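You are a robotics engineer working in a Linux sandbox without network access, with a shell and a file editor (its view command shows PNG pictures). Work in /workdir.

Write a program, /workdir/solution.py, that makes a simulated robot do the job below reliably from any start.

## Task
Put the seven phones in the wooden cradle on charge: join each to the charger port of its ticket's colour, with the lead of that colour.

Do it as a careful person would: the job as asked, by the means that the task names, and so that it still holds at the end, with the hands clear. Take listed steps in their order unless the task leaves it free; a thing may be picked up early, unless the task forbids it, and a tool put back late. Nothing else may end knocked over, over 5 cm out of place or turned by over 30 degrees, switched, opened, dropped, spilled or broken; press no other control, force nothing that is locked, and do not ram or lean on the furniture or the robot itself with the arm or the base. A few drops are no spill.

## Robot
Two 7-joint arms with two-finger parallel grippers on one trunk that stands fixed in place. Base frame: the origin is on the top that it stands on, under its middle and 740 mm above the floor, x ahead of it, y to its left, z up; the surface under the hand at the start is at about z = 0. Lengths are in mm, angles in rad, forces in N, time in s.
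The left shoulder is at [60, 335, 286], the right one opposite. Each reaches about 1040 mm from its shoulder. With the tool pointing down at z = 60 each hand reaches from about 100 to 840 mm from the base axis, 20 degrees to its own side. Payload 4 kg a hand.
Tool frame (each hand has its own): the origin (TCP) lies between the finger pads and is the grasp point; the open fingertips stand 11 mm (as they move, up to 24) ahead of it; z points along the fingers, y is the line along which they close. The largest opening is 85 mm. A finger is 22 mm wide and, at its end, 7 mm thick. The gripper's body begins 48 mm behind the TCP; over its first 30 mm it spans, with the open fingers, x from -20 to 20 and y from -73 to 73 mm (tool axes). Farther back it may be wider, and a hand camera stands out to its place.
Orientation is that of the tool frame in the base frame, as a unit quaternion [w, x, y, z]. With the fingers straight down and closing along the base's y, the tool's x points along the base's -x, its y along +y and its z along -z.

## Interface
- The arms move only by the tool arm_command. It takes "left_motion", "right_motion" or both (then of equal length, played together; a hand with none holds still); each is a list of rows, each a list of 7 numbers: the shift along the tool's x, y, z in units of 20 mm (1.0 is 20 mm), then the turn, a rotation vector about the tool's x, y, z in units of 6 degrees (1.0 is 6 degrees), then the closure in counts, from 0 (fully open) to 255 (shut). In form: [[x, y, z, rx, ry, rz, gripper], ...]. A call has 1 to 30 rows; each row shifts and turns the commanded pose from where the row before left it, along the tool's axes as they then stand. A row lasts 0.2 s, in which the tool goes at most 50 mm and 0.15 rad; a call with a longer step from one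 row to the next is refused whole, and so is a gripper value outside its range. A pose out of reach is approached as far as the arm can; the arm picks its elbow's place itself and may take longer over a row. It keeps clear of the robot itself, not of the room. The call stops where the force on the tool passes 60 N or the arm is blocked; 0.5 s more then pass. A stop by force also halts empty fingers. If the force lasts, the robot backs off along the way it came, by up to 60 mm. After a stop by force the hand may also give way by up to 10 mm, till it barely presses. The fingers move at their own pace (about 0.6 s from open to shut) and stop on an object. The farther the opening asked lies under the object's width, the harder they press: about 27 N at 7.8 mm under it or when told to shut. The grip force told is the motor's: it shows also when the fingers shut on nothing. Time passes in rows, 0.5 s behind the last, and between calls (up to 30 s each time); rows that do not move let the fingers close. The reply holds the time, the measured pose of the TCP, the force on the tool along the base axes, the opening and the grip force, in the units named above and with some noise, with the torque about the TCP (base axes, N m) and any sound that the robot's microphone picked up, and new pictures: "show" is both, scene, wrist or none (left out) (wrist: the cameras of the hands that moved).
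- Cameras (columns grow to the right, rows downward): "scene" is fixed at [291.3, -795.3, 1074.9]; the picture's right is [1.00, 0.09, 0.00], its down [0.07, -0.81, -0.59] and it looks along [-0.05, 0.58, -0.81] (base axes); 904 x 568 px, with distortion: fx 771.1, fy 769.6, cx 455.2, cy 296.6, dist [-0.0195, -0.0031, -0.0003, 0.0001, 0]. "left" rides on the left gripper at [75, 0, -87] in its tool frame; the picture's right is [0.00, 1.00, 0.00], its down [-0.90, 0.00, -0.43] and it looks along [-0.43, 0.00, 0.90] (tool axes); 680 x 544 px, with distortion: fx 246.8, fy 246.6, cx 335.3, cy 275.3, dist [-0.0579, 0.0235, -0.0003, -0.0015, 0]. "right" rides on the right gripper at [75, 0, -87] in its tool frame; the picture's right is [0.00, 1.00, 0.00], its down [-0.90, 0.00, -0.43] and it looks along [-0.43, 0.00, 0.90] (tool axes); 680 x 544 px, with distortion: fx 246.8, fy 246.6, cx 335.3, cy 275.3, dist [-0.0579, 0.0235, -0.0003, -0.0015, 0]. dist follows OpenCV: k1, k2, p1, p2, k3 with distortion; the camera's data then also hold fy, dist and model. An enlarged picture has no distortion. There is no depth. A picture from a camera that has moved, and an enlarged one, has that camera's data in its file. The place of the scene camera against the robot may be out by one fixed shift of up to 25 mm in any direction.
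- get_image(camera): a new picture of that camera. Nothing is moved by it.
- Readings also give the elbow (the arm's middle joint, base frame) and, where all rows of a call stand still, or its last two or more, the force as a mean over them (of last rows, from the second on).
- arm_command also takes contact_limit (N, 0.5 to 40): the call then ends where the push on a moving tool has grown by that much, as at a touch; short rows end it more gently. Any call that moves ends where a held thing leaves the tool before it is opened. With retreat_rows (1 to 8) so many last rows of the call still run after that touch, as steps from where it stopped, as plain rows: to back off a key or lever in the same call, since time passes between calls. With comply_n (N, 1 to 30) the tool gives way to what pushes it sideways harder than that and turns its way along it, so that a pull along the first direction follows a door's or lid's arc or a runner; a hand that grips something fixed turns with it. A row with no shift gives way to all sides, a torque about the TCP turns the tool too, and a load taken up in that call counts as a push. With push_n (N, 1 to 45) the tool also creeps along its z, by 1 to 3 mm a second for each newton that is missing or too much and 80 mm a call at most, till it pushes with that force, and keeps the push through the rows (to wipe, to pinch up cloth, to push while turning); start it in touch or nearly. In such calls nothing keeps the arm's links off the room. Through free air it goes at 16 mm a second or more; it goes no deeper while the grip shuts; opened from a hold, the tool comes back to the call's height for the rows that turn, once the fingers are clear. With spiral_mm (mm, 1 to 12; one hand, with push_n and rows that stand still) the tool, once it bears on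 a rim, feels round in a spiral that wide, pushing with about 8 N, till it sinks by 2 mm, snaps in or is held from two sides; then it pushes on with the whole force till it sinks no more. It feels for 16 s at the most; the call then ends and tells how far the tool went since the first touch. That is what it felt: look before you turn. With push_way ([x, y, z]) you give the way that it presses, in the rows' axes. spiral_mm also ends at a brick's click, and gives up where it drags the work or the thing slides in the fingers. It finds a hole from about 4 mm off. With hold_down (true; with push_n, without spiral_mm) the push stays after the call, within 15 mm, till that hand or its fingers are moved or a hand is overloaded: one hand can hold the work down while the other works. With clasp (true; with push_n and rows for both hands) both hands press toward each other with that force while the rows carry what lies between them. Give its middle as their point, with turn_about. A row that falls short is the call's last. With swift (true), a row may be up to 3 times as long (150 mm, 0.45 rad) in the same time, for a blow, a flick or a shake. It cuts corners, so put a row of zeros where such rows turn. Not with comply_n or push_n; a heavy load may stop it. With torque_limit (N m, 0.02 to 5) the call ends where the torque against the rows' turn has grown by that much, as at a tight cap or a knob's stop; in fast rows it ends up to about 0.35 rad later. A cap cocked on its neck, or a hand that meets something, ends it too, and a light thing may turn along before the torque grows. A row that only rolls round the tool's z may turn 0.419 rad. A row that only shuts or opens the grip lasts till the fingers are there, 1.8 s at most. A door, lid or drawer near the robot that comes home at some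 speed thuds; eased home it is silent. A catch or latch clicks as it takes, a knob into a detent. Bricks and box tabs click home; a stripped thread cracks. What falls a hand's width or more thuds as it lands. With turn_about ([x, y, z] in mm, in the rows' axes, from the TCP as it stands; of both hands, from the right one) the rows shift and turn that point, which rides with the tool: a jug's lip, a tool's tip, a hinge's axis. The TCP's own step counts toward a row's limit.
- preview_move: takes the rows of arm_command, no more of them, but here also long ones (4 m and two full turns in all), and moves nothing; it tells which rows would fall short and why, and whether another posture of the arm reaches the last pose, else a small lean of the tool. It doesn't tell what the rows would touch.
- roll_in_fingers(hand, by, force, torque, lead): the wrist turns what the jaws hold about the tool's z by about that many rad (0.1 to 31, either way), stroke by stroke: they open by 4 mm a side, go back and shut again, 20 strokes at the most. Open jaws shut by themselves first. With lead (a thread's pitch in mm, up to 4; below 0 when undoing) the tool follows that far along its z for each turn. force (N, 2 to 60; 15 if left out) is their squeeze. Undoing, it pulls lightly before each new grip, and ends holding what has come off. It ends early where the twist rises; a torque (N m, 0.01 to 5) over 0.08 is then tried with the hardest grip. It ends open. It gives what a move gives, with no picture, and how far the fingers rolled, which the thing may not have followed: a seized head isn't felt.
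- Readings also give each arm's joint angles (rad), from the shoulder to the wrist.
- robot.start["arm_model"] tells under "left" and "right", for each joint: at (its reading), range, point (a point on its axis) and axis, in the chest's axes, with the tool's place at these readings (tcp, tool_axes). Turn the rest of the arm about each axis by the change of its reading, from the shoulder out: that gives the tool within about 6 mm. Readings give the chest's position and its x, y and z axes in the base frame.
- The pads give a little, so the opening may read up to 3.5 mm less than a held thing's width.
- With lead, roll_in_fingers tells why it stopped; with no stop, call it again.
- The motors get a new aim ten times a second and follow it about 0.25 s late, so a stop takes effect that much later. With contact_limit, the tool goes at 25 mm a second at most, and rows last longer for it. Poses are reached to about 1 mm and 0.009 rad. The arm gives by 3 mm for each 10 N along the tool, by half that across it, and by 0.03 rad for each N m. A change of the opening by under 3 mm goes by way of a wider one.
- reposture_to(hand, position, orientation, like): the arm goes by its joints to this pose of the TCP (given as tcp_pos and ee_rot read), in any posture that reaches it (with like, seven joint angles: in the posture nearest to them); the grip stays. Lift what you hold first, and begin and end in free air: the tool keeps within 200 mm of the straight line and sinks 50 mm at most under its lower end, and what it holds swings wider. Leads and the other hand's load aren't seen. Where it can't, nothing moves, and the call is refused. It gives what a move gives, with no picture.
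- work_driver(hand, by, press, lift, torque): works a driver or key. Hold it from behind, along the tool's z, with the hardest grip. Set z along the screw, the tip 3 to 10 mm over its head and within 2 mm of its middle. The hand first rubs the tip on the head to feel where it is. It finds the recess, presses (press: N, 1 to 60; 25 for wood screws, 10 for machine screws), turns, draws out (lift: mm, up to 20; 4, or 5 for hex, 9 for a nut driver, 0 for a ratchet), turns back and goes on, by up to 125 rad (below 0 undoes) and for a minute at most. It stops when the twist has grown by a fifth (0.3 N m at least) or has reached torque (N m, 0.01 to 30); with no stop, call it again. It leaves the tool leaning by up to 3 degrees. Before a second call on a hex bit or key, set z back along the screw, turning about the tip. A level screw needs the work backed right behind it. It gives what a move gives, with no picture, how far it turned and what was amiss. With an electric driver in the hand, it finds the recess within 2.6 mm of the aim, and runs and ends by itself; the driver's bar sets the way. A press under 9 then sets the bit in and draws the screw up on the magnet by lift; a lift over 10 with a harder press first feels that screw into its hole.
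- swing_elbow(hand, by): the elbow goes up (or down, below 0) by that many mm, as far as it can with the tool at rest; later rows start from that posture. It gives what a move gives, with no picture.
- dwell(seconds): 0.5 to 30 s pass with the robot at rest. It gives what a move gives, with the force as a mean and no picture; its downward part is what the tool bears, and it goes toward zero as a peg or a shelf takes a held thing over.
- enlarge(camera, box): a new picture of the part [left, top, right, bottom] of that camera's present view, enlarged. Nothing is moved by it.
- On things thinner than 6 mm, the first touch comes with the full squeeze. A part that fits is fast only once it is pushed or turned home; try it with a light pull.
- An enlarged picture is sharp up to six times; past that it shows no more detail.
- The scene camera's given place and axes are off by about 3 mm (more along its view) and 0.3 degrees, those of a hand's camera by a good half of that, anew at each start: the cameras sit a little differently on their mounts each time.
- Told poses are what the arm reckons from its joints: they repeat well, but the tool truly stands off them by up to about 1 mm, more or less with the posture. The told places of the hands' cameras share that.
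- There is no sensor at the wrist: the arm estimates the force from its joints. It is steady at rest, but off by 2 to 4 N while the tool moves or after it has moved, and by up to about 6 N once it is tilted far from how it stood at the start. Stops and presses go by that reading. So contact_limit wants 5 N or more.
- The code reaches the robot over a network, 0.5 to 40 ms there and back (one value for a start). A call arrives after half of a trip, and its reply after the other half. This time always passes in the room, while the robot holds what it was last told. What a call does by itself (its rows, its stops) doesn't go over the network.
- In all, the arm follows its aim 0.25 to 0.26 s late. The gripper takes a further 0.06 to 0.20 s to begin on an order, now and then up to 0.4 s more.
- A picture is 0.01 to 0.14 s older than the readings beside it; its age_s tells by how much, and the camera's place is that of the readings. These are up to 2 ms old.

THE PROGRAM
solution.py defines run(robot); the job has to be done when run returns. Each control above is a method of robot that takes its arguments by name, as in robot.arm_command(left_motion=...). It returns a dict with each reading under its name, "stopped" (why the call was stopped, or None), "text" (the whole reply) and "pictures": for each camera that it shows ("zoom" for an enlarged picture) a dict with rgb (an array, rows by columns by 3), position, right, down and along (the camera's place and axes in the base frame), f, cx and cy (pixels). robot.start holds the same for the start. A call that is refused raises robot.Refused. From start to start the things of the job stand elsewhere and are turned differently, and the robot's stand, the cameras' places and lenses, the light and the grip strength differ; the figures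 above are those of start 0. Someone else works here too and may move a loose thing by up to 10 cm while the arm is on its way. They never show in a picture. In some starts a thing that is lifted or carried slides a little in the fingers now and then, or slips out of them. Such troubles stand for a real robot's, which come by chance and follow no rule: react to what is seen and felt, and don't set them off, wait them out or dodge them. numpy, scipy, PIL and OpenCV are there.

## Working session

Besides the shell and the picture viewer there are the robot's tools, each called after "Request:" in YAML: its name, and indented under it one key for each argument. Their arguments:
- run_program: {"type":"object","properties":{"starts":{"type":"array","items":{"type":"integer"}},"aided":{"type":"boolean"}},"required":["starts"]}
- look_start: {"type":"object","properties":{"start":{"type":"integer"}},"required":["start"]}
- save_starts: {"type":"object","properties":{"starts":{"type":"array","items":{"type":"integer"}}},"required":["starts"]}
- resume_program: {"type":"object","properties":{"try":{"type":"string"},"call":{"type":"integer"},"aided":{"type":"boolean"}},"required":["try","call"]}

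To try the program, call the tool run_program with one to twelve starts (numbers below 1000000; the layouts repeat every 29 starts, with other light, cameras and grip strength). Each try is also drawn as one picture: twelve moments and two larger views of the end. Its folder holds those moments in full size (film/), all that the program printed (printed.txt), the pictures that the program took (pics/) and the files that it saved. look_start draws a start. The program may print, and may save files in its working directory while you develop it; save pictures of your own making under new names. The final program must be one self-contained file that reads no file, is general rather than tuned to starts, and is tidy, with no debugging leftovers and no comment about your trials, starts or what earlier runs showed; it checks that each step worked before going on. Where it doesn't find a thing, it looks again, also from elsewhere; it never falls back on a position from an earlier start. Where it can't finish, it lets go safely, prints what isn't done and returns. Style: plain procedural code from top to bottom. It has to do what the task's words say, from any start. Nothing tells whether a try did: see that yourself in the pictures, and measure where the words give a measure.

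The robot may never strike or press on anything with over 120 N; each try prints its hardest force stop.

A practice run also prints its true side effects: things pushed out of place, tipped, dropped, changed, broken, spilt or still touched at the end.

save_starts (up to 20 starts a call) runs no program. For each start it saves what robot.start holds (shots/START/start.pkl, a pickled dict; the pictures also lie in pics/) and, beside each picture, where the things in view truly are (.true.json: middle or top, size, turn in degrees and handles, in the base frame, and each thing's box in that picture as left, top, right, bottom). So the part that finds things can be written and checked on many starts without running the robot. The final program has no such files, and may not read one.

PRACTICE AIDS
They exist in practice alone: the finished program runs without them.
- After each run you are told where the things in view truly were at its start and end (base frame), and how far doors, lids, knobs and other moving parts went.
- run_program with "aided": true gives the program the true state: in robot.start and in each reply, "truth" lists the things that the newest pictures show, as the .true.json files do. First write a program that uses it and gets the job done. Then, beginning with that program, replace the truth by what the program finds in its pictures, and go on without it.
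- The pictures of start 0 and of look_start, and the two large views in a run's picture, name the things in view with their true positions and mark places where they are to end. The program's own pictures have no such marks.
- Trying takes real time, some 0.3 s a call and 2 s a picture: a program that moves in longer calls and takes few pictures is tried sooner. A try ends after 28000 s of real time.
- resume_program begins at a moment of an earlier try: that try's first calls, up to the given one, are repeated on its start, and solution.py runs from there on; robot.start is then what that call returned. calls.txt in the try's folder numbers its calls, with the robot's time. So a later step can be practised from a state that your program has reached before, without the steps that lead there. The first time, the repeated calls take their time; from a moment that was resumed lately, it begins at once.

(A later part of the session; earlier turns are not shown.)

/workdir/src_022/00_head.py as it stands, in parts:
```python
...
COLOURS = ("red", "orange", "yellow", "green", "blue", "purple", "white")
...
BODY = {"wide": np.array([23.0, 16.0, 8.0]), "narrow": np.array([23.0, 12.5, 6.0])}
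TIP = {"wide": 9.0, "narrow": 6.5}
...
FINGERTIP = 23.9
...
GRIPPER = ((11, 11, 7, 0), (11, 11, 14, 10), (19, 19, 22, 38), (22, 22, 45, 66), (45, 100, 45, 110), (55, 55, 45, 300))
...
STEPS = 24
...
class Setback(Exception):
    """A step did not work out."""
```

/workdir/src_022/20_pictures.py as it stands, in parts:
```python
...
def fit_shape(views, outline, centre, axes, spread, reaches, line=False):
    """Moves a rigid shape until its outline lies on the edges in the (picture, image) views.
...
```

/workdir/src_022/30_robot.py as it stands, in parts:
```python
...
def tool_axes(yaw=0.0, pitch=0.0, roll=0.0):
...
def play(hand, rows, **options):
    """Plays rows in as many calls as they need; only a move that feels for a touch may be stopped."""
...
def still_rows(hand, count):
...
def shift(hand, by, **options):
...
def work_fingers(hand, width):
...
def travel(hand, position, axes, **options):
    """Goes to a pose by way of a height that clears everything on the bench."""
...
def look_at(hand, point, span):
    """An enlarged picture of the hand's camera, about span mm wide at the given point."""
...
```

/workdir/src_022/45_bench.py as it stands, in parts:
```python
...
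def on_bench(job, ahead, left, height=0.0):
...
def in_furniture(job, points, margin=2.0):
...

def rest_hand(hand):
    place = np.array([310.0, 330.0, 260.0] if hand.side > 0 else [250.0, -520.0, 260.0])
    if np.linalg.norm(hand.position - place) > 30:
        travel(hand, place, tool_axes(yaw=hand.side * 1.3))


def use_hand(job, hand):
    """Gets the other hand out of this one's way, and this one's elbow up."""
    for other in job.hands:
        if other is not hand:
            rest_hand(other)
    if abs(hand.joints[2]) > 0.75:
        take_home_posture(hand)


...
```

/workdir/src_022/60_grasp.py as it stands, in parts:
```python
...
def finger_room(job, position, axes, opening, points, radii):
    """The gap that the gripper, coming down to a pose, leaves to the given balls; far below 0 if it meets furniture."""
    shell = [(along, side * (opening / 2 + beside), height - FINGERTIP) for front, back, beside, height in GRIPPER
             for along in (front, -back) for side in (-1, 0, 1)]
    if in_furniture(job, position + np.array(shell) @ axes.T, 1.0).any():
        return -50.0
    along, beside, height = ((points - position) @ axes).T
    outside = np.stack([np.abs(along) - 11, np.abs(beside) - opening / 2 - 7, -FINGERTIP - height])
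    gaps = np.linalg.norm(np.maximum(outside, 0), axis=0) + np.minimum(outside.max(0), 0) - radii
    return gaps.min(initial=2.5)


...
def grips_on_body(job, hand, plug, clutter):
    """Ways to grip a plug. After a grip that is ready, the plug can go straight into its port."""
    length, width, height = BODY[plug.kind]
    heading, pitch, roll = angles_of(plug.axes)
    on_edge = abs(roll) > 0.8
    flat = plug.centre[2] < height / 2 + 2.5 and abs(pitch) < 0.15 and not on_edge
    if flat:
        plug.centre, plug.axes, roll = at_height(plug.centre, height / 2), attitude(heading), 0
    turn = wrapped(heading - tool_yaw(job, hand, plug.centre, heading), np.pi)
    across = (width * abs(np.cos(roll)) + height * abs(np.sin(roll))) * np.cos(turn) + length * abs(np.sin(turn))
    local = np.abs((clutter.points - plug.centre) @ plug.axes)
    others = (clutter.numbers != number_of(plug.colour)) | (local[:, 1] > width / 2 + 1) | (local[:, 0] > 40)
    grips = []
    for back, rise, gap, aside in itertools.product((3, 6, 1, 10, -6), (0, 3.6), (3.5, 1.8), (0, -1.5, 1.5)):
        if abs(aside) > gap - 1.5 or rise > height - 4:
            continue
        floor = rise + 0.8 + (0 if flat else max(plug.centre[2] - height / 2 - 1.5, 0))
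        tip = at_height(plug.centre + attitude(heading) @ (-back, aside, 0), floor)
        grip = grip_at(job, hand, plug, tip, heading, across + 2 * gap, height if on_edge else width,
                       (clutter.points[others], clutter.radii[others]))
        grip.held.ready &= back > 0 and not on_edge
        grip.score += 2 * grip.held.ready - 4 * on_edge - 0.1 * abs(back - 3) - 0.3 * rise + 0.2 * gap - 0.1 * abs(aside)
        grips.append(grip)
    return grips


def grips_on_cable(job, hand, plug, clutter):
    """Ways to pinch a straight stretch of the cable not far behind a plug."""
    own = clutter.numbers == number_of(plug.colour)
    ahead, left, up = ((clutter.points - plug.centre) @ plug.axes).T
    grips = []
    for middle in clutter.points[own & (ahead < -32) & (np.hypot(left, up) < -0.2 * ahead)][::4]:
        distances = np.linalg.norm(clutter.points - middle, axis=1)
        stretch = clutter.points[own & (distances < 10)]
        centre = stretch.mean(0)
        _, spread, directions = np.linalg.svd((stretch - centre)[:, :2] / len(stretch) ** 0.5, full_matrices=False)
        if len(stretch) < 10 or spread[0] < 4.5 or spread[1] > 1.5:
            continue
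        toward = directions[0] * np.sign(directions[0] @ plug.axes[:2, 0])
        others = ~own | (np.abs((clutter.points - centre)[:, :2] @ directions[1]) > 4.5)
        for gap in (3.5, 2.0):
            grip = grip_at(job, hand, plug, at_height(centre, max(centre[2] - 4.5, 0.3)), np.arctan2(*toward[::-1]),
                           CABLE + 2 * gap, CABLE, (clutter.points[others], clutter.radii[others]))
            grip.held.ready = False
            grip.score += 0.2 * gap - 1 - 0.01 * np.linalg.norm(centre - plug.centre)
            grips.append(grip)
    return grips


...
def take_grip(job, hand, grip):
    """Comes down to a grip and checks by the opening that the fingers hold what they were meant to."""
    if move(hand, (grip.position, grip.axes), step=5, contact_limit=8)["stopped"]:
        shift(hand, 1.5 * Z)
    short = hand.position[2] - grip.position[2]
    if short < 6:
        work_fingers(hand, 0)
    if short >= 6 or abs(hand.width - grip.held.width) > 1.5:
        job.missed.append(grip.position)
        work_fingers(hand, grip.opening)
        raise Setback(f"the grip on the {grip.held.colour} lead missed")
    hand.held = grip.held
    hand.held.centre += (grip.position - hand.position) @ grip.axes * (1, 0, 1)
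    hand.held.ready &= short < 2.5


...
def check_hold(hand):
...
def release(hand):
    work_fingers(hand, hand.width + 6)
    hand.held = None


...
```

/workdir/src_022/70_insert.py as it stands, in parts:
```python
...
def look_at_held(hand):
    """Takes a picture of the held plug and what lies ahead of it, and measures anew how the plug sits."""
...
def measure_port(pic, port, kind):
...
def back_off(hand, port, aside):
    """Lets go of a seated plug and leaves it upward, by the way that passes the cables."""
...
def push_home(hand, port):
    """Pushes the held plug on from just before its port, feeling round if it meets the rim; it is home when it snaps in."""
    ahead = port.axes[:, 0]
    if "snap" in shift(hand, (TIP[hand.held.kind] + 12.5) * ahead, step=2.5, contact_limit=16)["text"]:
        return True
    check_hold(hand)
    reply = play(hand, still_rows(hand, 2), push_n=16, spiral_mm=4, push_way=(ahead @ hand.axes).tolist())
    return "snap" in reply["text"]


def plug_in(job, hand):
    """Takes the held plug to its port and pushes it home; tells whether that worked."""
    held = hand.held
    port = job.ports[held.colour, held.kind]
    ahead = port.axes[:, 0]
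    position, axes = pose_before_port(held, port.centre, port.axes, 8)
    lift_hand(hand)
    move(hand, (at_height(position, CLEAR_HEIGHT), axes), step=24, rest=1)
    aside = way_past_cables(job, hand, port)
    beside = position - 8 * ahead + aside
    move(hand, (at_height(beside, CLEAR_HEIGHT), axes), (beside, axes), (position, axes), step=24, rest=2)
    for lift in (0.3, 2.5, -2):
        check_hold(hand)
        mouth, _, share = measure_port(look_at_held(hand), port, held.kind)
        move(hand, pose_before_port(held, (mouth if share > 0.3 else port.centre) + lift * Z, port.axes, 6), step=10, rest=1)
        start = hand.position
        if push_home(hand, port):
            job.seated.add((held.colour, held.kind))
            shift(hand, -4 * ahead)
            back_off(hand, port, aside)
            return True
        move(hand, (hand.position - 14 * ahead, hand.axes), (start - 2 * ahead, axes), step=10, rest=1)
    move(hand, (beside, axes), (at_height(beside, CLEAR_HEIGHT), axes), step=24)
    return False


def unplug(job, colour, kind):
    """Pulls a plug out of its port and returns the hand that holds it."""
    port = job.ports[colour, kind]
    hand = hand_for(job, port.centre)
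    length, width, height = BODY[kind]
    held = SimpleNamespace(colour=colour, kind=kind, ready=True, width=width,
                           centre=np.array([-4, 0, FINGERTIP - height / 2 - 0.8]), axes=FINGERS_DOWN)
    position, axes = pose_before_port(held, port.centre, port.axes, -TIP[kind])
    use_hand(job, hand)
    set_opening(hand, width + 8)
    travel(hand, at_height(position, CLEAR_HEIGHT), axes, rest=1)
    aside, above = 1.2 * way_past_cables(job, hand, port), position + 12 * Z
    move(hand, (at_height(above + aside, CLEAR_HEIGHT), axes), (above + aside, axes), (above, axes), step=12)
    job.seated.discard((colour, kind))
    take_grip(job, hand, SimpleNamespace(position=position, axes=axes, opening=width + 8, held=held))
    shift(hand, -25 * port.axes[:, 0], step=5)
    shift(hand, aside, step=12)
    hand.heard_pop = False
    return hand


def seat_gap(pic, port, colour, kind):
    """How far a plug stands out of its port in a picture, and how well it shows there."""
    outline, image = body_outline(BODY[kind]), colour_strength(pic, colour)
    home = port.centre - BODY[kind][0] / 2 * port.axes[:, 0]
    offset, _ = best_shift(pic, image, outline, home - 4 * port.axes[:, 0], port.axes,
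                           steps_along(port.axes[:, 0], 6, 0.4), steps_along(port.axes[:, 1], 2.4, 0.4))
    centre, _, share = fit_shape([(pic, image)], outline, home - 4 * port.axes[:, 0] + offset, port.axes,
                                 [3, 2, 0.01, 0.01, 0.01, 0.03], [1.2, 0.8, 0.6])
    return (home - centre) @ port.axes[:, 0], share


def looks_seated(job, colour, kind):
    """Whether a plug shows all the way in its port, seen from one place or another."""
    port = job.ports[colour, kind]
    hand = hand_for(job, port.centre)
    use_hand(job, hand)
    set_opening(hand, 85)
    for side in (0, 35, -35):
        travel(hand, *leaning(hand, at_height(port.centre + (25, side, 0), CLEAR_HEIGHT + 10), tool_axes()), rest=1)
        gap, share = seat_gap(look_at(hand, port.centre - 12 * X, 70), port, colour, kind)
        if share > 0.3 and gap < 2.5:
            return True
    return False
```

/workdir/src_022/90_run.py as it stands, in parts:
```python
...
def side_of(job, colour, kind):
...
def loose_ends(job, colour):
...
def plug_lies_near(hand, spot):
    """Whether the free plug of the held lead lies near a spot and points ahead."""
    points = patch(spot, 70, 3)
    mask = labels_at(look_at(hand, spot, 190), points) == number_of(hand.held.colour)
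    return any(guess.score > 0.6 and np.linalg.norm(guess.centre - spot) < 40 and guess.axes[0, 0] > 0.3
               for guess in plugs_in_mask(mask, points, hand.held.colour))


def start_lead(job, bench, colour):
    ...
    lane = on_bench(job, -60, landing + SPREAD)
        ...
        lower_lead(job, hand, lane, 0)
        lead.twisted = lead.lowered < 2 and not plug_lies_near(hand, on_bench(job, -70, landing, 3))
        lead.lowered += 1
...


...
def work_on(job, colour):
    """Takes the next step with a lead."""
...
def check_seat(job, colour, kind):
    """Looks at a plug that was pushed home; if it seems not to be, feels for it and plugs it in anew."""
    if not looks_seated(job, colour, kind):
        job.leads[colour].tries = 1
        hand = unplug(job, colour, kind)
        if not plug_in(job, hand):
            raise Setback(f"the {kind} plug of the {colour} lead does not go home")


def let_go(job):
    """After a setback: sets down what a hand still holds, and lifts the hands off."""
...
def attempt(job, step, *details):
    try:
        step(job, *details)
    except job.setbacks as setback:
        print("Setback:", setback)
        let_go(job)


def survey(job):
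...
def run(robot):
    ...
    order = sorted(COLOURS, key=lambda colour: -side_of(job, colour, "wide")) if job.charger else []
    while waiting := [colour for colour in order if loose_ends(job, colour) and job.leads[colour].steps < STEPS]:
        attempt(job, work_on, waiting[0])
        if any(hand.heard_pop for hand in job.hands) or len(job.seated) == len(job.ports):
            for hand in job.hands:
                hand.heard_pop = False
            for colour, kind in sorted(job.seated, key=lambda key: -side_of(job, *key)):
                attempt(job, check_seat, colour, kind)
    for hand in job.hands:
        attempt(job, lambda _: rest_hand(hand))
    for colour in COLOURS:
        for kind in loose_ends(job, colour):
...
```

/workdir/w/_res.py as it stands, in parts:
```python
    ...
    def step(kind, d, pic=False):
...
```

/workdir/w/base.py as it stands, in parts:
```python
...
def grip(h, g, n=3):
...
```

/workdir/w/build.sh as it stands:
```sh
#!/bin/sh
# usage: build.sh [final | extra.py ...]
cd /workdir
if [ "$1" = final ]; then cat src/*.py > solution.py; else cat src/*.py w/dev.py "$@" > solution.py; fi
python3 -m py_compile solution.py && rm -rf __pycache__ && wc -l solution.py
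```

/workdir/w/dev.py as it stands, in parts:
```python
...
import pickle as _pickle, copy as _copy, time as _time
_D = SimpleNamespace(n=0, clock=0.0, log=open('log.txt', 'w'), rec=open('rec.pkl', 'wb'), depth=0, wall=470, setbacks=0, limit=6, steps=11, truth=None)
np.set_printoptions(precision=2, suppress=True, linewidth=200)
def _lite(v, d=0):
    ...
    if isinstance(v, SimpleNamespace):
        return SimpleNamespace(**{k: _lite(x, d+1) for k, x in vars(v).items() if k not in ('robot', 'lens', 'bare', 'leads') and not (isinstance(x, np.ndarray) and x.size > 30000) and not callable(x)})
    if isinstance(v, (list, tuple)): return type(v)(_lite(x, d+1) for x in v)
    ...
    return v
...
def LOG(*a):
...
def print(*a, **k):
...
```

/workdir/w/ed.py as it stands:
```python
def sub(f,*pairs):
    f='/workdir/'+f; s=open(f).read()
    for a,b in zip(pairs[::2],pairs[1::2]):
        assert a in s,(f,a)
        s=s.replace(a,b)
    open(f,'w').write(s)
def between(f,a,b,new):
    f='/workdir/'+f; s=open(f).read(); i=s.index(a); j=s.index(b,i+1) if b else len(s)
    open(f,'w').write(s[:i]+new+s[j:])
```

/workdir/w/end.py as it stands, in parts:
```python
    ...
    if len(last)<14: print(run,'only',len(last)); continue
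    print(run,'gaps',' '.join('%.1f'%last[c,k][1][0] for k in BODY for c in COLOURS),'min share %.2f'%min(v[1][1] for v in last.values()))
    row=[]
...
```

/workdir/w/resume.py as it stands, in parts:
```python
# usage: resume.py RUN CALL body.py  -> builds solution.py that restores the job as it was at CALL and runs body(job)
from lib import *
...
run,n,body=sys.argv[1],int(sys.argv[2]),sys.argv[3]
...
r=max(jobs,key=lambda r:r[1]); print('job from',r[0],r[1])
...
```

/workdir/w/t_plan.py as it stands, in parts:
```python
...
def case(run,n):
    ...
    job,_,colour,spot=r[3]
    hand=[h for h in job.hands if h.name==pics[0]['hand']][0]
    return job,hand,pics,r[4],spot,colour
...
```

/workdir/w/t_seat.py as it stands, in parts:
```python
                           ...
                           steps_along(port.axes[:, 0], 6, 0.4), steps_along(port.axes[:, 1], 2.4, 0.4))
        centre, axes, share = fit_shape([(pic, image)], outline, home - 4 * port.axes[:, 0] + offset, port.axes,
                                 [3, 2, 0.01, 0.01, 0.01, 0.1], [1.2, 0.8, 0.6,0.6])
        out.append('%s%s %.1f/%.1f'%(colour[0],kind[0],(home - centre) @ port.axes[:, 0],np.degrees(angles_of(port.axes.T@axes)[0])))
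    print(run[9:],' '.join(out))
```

```bash
cd /workdir/w && grep -n "heard" ../runs/022_start107/log.txt | grep -v "snap" | head; awk -F'[# ]' '($2>=515 && $2<=540)' ../runs/022_start107/log.txt | cut -c1-200; python3 - <<'E'
from ed import *
sub('src/60_grasp.py',
'''    """The gap that the gripper, coming down to a pose, leaves to the given balls; far below 0 if it meets furniture."""
    shell = [(along, side * (opening / 2 + beside), height - FINGERTIP) for front, back, beside, height in GRIPPER
             for along in (front, -back) for side in (-1, 0, 1)]
    if in_furniture(job, position + np.array(shell) @ axes.T, 1.0).any():
        return -50.0
    along, beside, height = ((points - position) @ axes).T
    outside = np.stack([np.abs(along) - 11, np.abs(beside) - opening / 2 - 7, -FINGERTIP - height])
    gaps = np.linalg.norm(np.maximum(outside, 0), axis=0) + np.minimum(outside.max(0), 0) - radii
    return gaps.min(initial=2.5)
''','''    """The gap that the gripper, coming down to a pose, leaves to the given balls.

    It is far below 0 if the gripper meets the furniture or a plug that is already in its port.
    """
    def gaps(places):
        along, beside, height = ((np.reshape(places, (-1, 3)) - position) @ axes).T
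        outside = np.stack([np.abs(along) - 11, np.abs(beside) - opening / 2 - 7, -FINGERTIP - height])
        return np.linalg.norm(np.maximum(outside, 0), axis=0) + np.minimum(outside.max(0), 0)

    shell = [(along, side * (opening / 2 + beside), height - FINGERTIP) for front, back, beside, height in GRIPPER
             for along in (front, -back) for side in (-1, 0, 1)]
    plugged = [job.ports[key].centre - behind * X for key in job.seated for behind in (8, 20, 32)]
    if in_furniture(job, position + np.array(shell) @ axes.T, 1.0).any() or (gaps(plugged) < 8).any():
        return -50.0
    return (gaps(points) - radii).min(initial=2.5)
''',
'itertools.product((3, 6, 1, 10, -6), (0, 3.6)','itertools.product((5, 2, 10, -6), (0, 3.6)',
'0.1 * abs(back - 3)','0.1 * abs(back - 5)',
'spread[1] > 1.5:','spread[1] > 1.1:',
'@ directions[1]) > 4.5)','@ directions[1]) > 3)',
'''    work_fingers(hand, hand.width + 6)
''','''    work_fingers(hand, max(hand.width + 6, 16))
''')
sub('src/70_insert.py',
'''    """Pushes the held plug on from just before its port, feeling round if it meets the rim; it is home when it snaps in."""
    ahead = port.axes[:, 0]
    if "snap" in shift(hand, (TIP[hand.held.kind] + 12.5) * ahead, step=2.5, contact_limit=16)["text"]:
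        return True
    check_hold(hand)
    reply = play(hand, still_rows(hand, 2), push_n=16, spiral_mm=4, push_way=(ahead @ hand.axes).tolist())
    return "snap" in reply["text"]
''','''    """Pushes the held plug on from just before its port, feeling round if it meets the rim; tells if it snapped in."""
    ahead = port.axes[:, 0]
    push = dict(push_n=15, push_way=(ahead @ hand.axes).tolist())
    heard = shift(hand, (TIP[hand.held.kind] + 12.5) * ahead, step=2.5, contact_limit=16)["text"]
    check_hold(hand)
    if "snap" not in heard:
        heard = play(hand, still_rows(hand, 2), spiral_mm=4, **push)["text"]
    if "snap" in heard:
        play(hand, still_rows(hand, 5), **push)
    return "snap" in heard
''',
'''            shift(hand, -4 * ahead)
''','',
'''        mouth, _, share = measure_port(look_at_held(hand), port, held.kind)
''','''        mouth, _, share = measure_port(look_at_held(hand), port, held.kind)
        if held.centre[0] > 0:
            break
''',
'centre=np.array([-4, 0,','centre=np.array([-5, 0,',
'''    """How far a plug stands out of its port in a picture, and how well it shows there."""''',
'''    """How far a plug stands out of its port in a picture, how much askew it is, and how well it shows there."""''',
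'''    centre, _, share = fit_shape([(pic, image)], outline, home - 4 * port.axes[:, 0] + offset, port.axes,
                                 [3, 2, 0.01, 0.01, 0.01, 0.03], [1.2, 0.8, 0.6])
    return (home - centre) @ port.axes[:, 0], share
''','''    centre, axes, share = fit_shape([(pic, image)], outline, home - 4 * port.axes[:, 0] + offset, port.axes,
                                    [3, 2, 0.01, 0.01, 0.01, 0.1], [1.2, 0.8, 0.6, 0.6])
    return (home - centre) @ port.axes[:, 0], abs(axes[:, 0] @ port.axes[:, 1]), share
''',
'''    """Whether a plug shows all the way in its port, seen''','''    """Whether a plug shows straight and all the way in its port, seen''',
'gap, share = seat_gap','gap, skew, share = seat_gap',
'if share > 0.3 and gap < 2.5:','if share > 0.3 and gap < 2 and skew < 0.035:')
sub('src/90_run.py',
'np.linalg.norm(guess.centre - spot) < 40','np.linalg.norm(guess.centre - spot) < 55',
'lead.lowered < 2 and not plug_lies_near(hand, on_bench(job, -70, landing, 3))','lead.lowered < 4 and not plug_lies_near(hand, on_bench(job, -70, landing - 12, 3))',
'guess.score > 0.6 and','guess.score > 0.55 and',
'''    """Looks at a plug that was pushed home; if it seems not to be, feels for it and plugs it in anew."""
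    if not looks_seated(job, colour, kind):
        job.leads[colour].tries = 1
        hand = unplug(job, colour, kind)
        if not plug_in(job, hand):
            raise Setback(f"the {kind} plug of the {colour} lead does not go home")
''','''    """Tells whether a plug that was pushed home still is; if it seems not to be, plugs it in anew."""
    if looks_seated(job, colour, kind):
        return True
    job.leads[colour].tries = 1
    if not plug_in(job, unplug(job, colour, kind)):
        raise Setback(f"the {kind} plug of the {colour} lead does not go home")
    return False


def check_seats(job):
    for hand in job.hands:
        hand.heard_pop = False
    return all([attempt(job, check_seat, *key) for key in sorted(job.seated, key=lambda key: -side_of(job, *key))])
''',
'''    try:
        step(job, *details)
    except job.setbacks as setback:
        print("Setback:", setback)
        let_go(job)
''','''    """Runs a step and returns its result; after a setback it lets go and returns None."""
    try:
        return step(job, *details)
    except job.setbacks as setback:
        print("Setback:", setback)
        let_go(job)
    return None
''',
'''    while waiting := [colour for colour in order if loose_ends(job, colour) and job.leads[colour].steps < STEPS]:
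        attempt(job, work_on, waiting[0])
        if any(hand.heard_pop for hand in job.hands) or len(job.seated) == len(job.ports):
            for hand in job.hands:
                hand.heard_pop = False
            for colour, kind in sorted(job.seated, key=lambda key: -side_of(job, *key)):
                attempt(job, check_seat, colour, kind)
    for hand in job.hands:
        attempt(job, lambda _: rest_hand(hand))
''','''    for _ in range(4):
        while waiting := [colour for colour in order if loose_ends(job, colour) and job.leads[colour].steps < STEPS]:
            attempt(job, work_on, waiting[0])
            if any(hand.heard_pop for hand in job.hands):
                check_seats(job)
        if check_seats(job):
            break
    attempt(job, rest_hands)
''')
sub('src/45_bench.py',
'''def rest_hand(hand):
    place = np.array([310.0, 330.0, 260.0] if hand.side > 0 else [250.0, -520.0, 260.0])
    if np.linalg.norm(hand.position - place) > 30:
        travel(hand, place, tool_axes(yaw=hand.side * 1.3))
''','''def rest_hands(job, but=None):
    for hand in job.hands:
        place = np.array([310.0, 330.0, 260.0] if hand.side > 0 else [250.0, -520.0, 260.0])
        if hand is not but and np.linalg.norm(hand.position - place) > 30:
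            travel(hand, place, tool_axes(yaw=hand.side * 1.3))
''',
'''    for other in job.hands:
        if other is not hand:
            rest_hand(other)
''','''    rest_hands(job, but=hand)
''')
sub('w/dev.py',"not in ('robot', 'lens', 'bare', 'leads')","not in ('robot', 'lens', 'bare', 'setbacks') and not (k == 'leads' and hasattr(v, 'bare'))", "steps=11","steps=16","limit=6","limit=10")
sub('w/t_plan.py',"    hand=[h for","    if not hasattr(job,'leads'): job.leads={c:SimpleNamespace(twisted=False) for c in COLOURS}\n    hand=[h for")
sub('w/resume.py',"    body(job)","""    job.setbacks = (Setback, robot.Refused)
    if not hasattr(job, 'leads'): job.leads = {c: SimpleNamespace(steps=0, tries=0, lowered=0, put_aside=0, twisted=False) for c in COLOURS}
    body(job)""")
sub('w/end.py',"min(v[1][1] for v in last.values()))","min(v[1][-1] for v in last.values()),'max skew %.1f'%max(np.degrees(v[1][1]) for v in last.values()))")
E
python3 t_plan.py 022s108:87,170,197,249,276 022s102:534,553,400 022s107:308
```

```text
#516 t871        move left [474.6 408.   24.6] F [-1.3  0.   1.2] w 23.20 
#517 t872      picked w 15.90
#527 t900      plug_lies_near  = True
#527 t900      >plug_in left
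#530 t903        way_past_cables  = [ 0.05 22.96  0.  ]
#532 t905        look_at_held <green wide width=16.00 ready=True [-2.24  0.52 20.9 ] ypr[ 0. -0.  0.] score=0.44> pic532
#532 t905        measure_port  = ([ 351.23 -220.13   26.  ], A(3, 3), 0.81)
#534 t909        move left [ 337.7 -220.6   47.1] F [-11.    3.8   2.6] w 15.90 heard: snap
#538 t914      plug_in  = True
#538 t914    start_lead  = None
#538 t914  work_on  = None
#538 t914  >work_on green
#538 t914    >finish_lead green narrow
022s10 87 w w16 r0 room-2.1 z28.3 [('n', np.float64(-6.1)), ('w', np.float64(-2.0))]
022s10 170 w w16 r1 room-6.5 z24.7 [('n', np.float64(-4.8)), ('w', np.float64(-6.5))]
022s10 197 w w16 r1 room2.5 z32.0 [('w', np.float64(2.5))]
022s10 249 n w12 r1 room2.1 z32.9 [('n', np.float64(2.5))]
022s10 276 w w4 r0 room2.5 z26.4 [('w', np.float64(2.5))]
022s10 534 n w4 r0 room-4.9 z24.2 [('n', -50.0)]
022s10 553 n w4 r0 room-1.2 z24.2 [('n', -50.0)]
022s10 400 w w16 r1 room2.5 z24.7 [('n', -50.0), ('w', np.float64(2.5))]
022s10 308 w w4 r0 room2.5 z24.2 [('n', -50.0), ('w', np.float64(1.5))]
```

View /workdir/w/m.png

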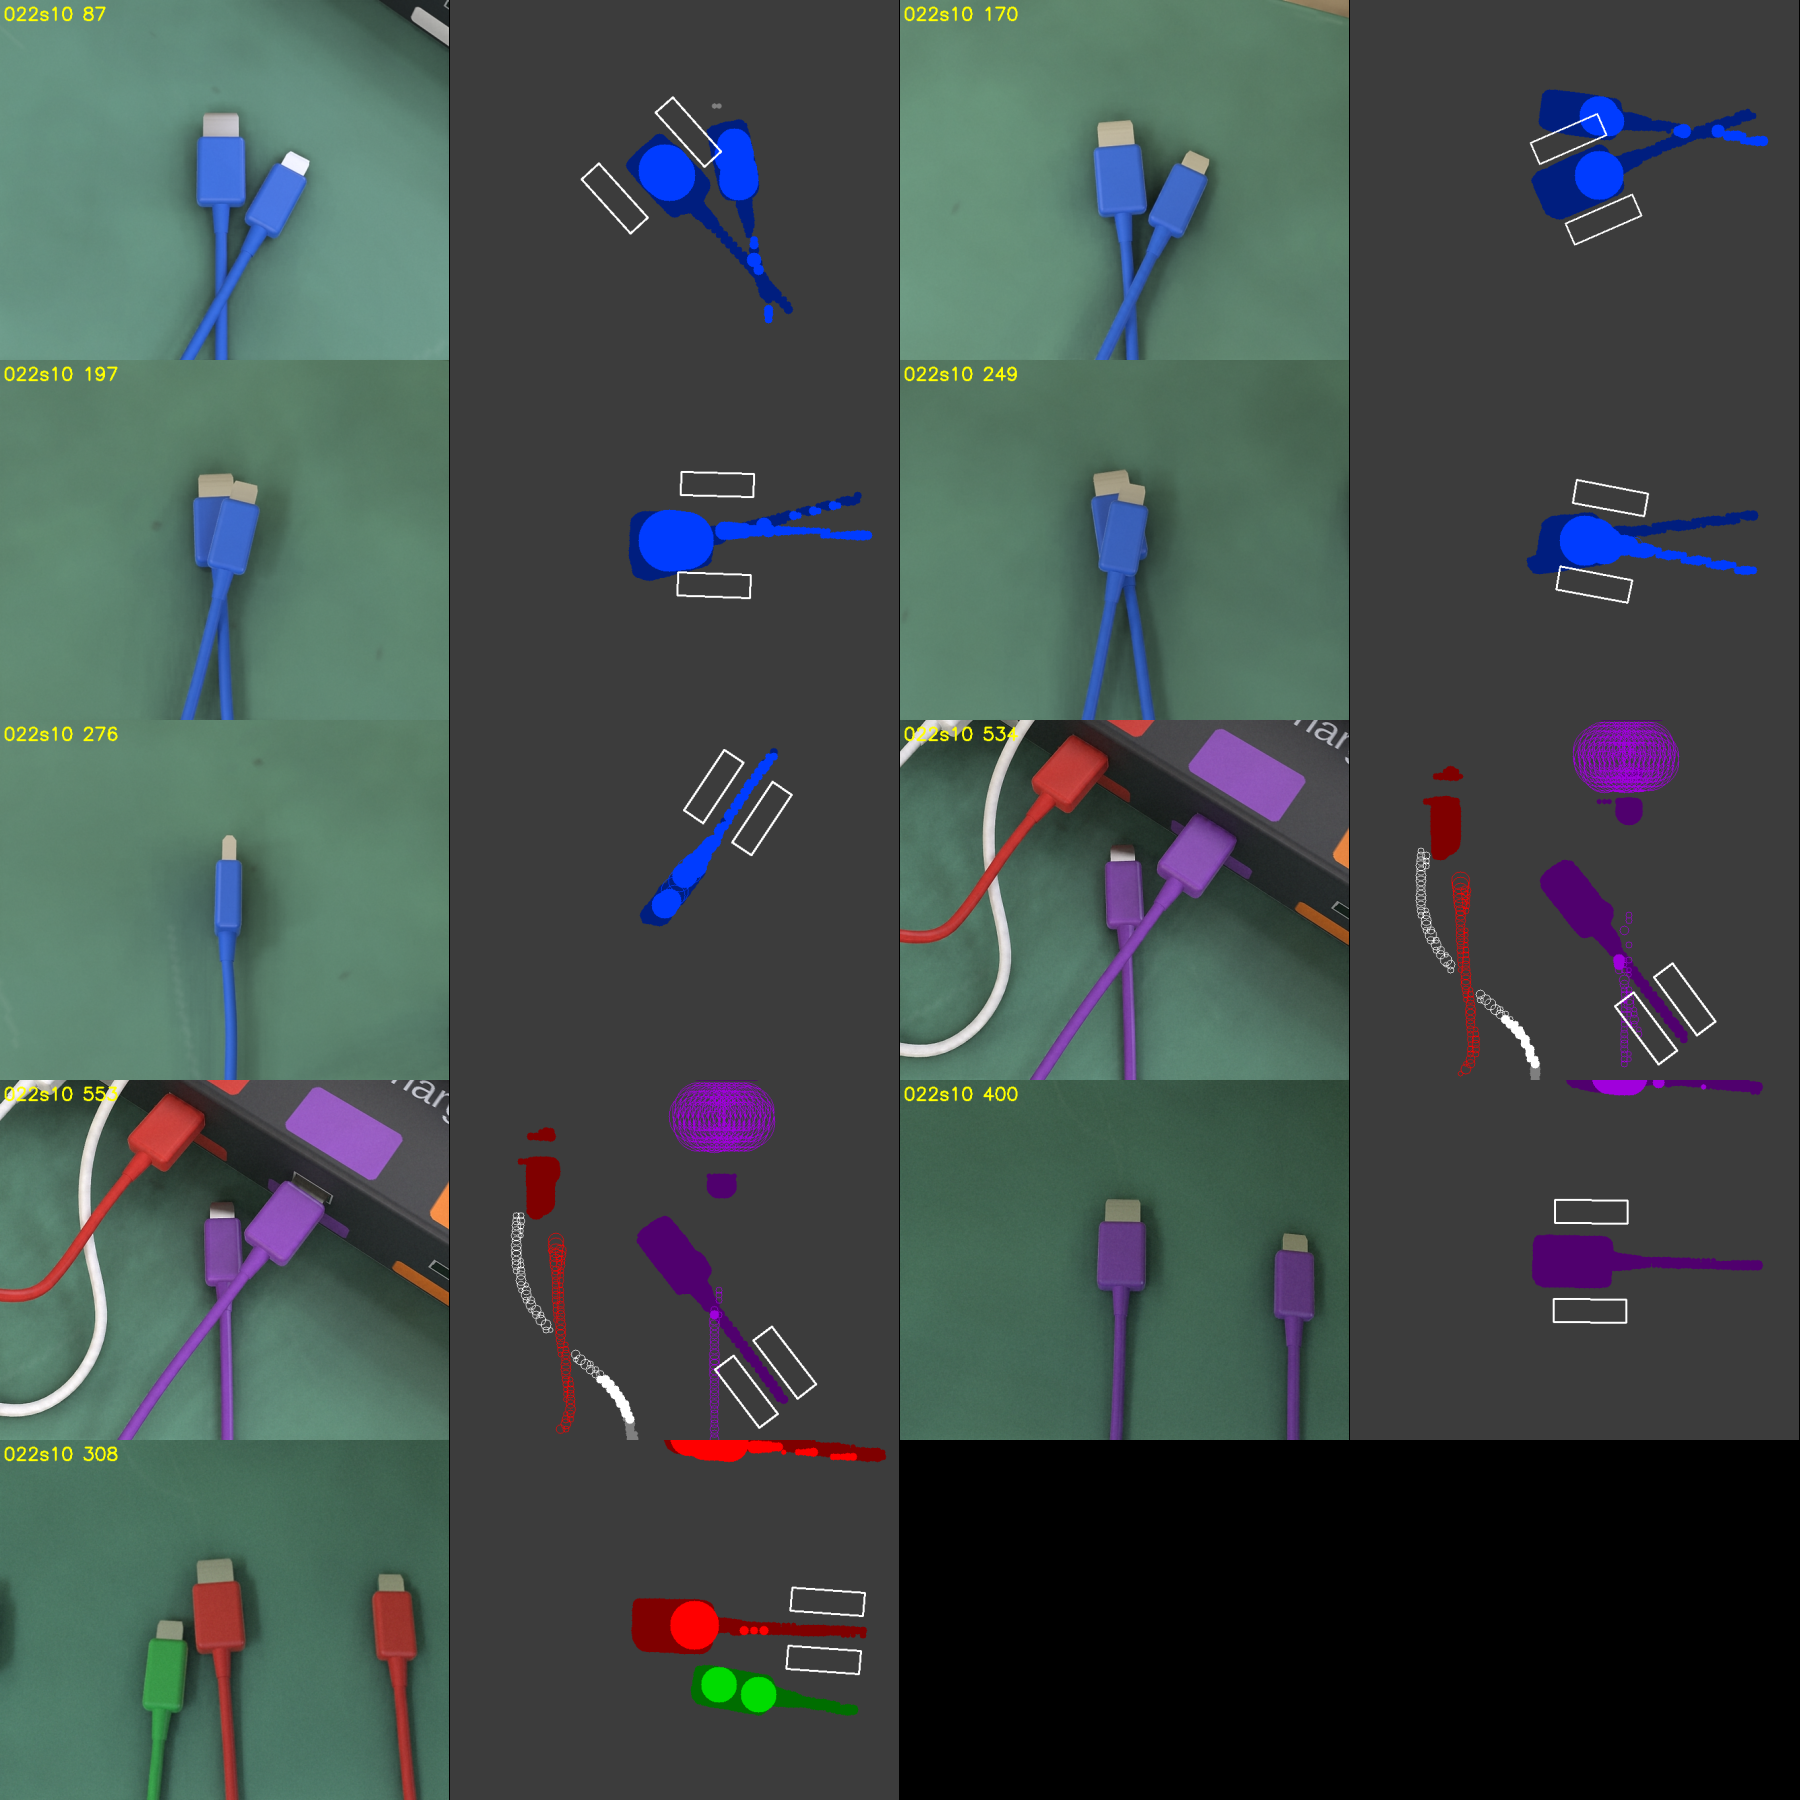

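```bash
cd /workdir/w && python3 - <<'E'
from ed import *
sub('src/60_grasp.py',
'''    """Comes down to a grip and checks by the opening that the fingers hold what they were meant to."""
''','''    """Comes down to a grip and checks by the opening that the fingers hold what they were meant to.

    If they don't, they spread, which moves aside what was in their way.
    """
''',
'''        work_fingers(hand, grip.opening)
''','''        work_fingers(hand, grip.opening + 16)
''')
E
cat > e24.py <<'E'
def body(job):
    hand = job.hands[0]; port = job.ports['yellow', 'wide']; ahead = port.axes[:, 0]
    push = dict(push_n=15, push_way=(ahead @ hand.axes).tolist())
    def state(t, r=None):
        LOG('STATE', t, hand.position - port.centre, hand.force, seat_gap(look_at(hand, port.centre - 12 * X, 66), port, 'yellow', 'wide'), r['text'][-300:] if r else '')
    state('start')
    state('press', play(hand, still_rows(hand, 5), **push))
    state('dwell', play(hand, still_rows(hand, 3)))
    state('pull', shift(hand, -7 * ahead, rest=2))
    state('pull', shift(hand, -2 * ahead, rest=2))
    state('press', play(hand, still_rows(hand, 5), **push))
    release(hand); state('released')
    job.seated.add(('yellow', 'wide'))
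    back_off(hand, port, np.zeros(3))
    looks_seated(job, 'yellow', 'wide')
    work_on(job, 'yellow')
    check_seats(job)
    for kind in BODY: plug_in(job, unplug(job, 'yellow', kind))
    check_seats(job)
E
python3 resume.py 022_start104 104 e24.py
```

```text
1420 solution.py
job from way_past_cables 100
```

Request:
resume_program:
  try: "022_start104"
  call: 104

```text
start 104: the program ran to its end; ended at 276 s after 85 calls; force stops 0; side effects: none; picture: runs/024_start104/film.png
truly, at the start (base frame, mm): blue charging lead middle [265.0, 9.0, 2.0]; blue wide plug middle [362.0, 22.0, 4.0], turned -94.0 degrees; blue narrow plug middle [358.0, -18.0, 4.0], turned -94.0 degrees; yellow charging lead middle [279.0, 153.0, 2.0]; yellow wide plug middle [361.0, 195.0, 4.0], turned -64.0 degrees; yellow narrow plug middle [378.0, 158.0, 4.0], turned -64.0 degrees; red charging lead middle [198.0, 112.0, 2.0]; red wide plug middle [296.0, 108.0, 4.0], turned -104.0 degrees; red narrow plug middle [285.0, 69.0, 4.0], turned -104.0 degrees; white charging lead middle [270.0, -165.0, 2.0]; white wide plug middle [360.0, -125.0, 4.0], turned -78.0 degrees; white narrow plug middle [367.0, -165.0, 4.0], turned -78.0 degrees; green charging lead middle [182.0, -233.0, 2.0]; green wide plug middle [275.0, -203.0, 4.0], turned -84.0 degrees; green narrow plug middle [277.0, -243.0, 4.0], turned -84.0 degrees; purple charging lead middle [250.0, -70.0, 2.0]
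truly, at the end (base frame, mm): blue charging lead middle [536.0, 308.0, 2.0]; blue wide plug middle [516.0, 408.0, 4.0], turned -1.0 degrees; blue narrow plug middle [572.0, 397.0, 4.0], turned -6.0 degrees; yellow charging lead middle [349.0, 113.0, 54.0]; yellow wide plug middle [388.0, 80.0, 26.0], turned -90.0 degrees; yellow narrow plug middle [458.0, 82.0, 73.0], turned -90.0 degrees; red charging lead middle [627.0, 307.0, 2.0]; red wide plug middle [608.0, 409.0, 4.0], turned -2.0 degrees; red narrow plug middle [674.0, 393.0, 4.0], turned -13.0 degrees; white charging lead middle [270.0, -165.0, 2.0]; white wide plug middle [360.0, -125.0, 4.0], turned -78.0 degrees; white narrow plug middle [367.0, -165.0, 4.0], turned -78.0 degrees; green narrow plug middle [277.0, -243.0, 4.0], turned -84.0 degrees; purple charging lead middle [250.0, -70.0, 2.0]; purple wide plug middle [346.0, -50.0, 4.0], turned -90.0 degrees; purple narrow plug middle [344.0, -90.0, 4.0], turned -90.0 degrees
```

```bash
cd /workdir && grep -vE "^(left|right|chest|clock)" runs/024_start104/log.txt | cut -c1-220 | grep -E "STATE|move|seat_gap|picked|look_at_held" | head -70
```

```text
#109 t0  seat_gap yellow wide (0.52, 0.02, 0.54)
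#109 t0  STATE start [-13.35   0.04  20.2 ] [-10.1  -0.4   3.3] (0.52, 0.02, 0.54) 
#110 t188  move left [388.   80.   46.3] F [-16.2   0.2   5.6] w 16.10 
#111 t188  seat_gap yellow wide (0.58, 0.05, 0.47)
#111 t188  STATE press [-13.05   0.04  20.3 ] [-16.2   0.2   5.6] (0.58, 0.05, 0.47) 5.0
#112 t190  move left [388.   80.   46.3] F [-16.2   0.1   5.6] w 16.10 
#113 t190  seat_gap yellow wide (0.57, 0.05, 0.49)
#113 t190  STATE dwell [-13.05   0.04  20.3 ] [-16.2   0.1   5.6] (0.57, 0.05, 0.49) 5.0
#115 t191  seat_gap yellow wide (0.70, 0.06, 0.47)
#115 t191  STATE pull [-13.35   0.04  20.2 ] [-5.2  0.5  1.6] (0.70, 0.06, 0.47) idth: 85.0
#117 t192  seat_gap yellow wide (0.28, 0.02, 0.61)
#117 t192  STATE pull [-13.35   0.04  20.1 ] [-3.7  0.8  1.9] (0.28, 0.02, 0.61) idth: 85.0
#118 t194  move left [387.9  80.   46.3] F [-15.4   0.6   6.1] w 16.10 
#119 t194  seat_gap yellow wide (0.23, 0.03, 0.55)
#119 t194  STATE press [-13.15   0.04  20.3 ] [-15.4   0.6   6.1] (0.23, 0.03, 0.55) 5.0
#121 t196  seat_gap yellow wide (0.21, 0.00, 0.71)
#121 t196  STATE released [-13.15   0.04  20.2 ] [1.  0.3 0.3] (0.21, 0.00, 0.71) 
#126 t201  seat_gap yellow wide (0.06, 0.00, 0.68)
#134 t210        move left [315.4  -1.7  25. ] F [ 0.8 -0.4  0.3] w 19.60 
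#135 t211      picked w 12.20
#140 t218        look_at_held <yellow narrow width=12.50 ready=True [-5.42 -0.32 22.  ] ypr[ 0. -0.  0.] score=0.50> pic140
#142 t221        move left [455.1  81.9  94.3] F [-11.2   1.    4. ] w 12.20 heard: snap
#143 t222        move left [455.3  81.9  94.4] F [-16.4   1.3   5.5] w 12.20 
#148 t227  seat_gap yellow narrow (-0.33, 0.01, 0.92)
#150 t229  seat_gap yellow wide (-0.06, 0.00, 0.65)
#154 t234      move left [384.7  80.2  44.2] F [-1.1 -0.7  0.3] w 23.40 
#155 t236    picked w 16.10
#156 t237    move left [359.9  80.6  44.1] F [ 1.   0.4 -0.6] w 16.10 heard: pop
#162 t244    look_at_held <yellow wide ready=True width=16.00 [-4.71 -0.47 18.3 ] ypr[ 0. -0.  0.] score=0.50> pic162
#164 t247    move left [384.7  80.3  44.4] F [-10.1  -0.8   4.7] w 16.10 heard: snap
#165 t248    move left [384.9  80.3  44.5] F [-15.2  -1.1   5.8] w 16.10 
#171 t257      move left [454.9  82.   92.8] F [ 0.5 -0.4  0.3] w 20.30 
#172 t259    picked w 12.20
#173 t260    move left [429.7  82.2  92.6] F [ 0.5 -1.1 -0.8] w 12.20 heard: pop
#178 t265    look_at_held <yellow narrow ready=True width=12.50 [-5.03 -0.38 20.  ] ypr[ 0. -0.  0.] score=0.50> pic178
#180 t268    move left [455.   82.2  92.8] F [-8.5  0.7  1.3] w 12.20 heard: snap
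#181 t270    move left [455.2  82.1  92.9] F [-14.7   1.3   3.1] w 12.20 
#186 t275  seat_gap yellow narrow (-0.71, 0.00, 0.98)
#188 t276  seat_gap yellow wide (-0.10, 0.00, 0.69)
```

```bash
cd /workdir && w/build.sh
```

```text
1389 solution.py
```

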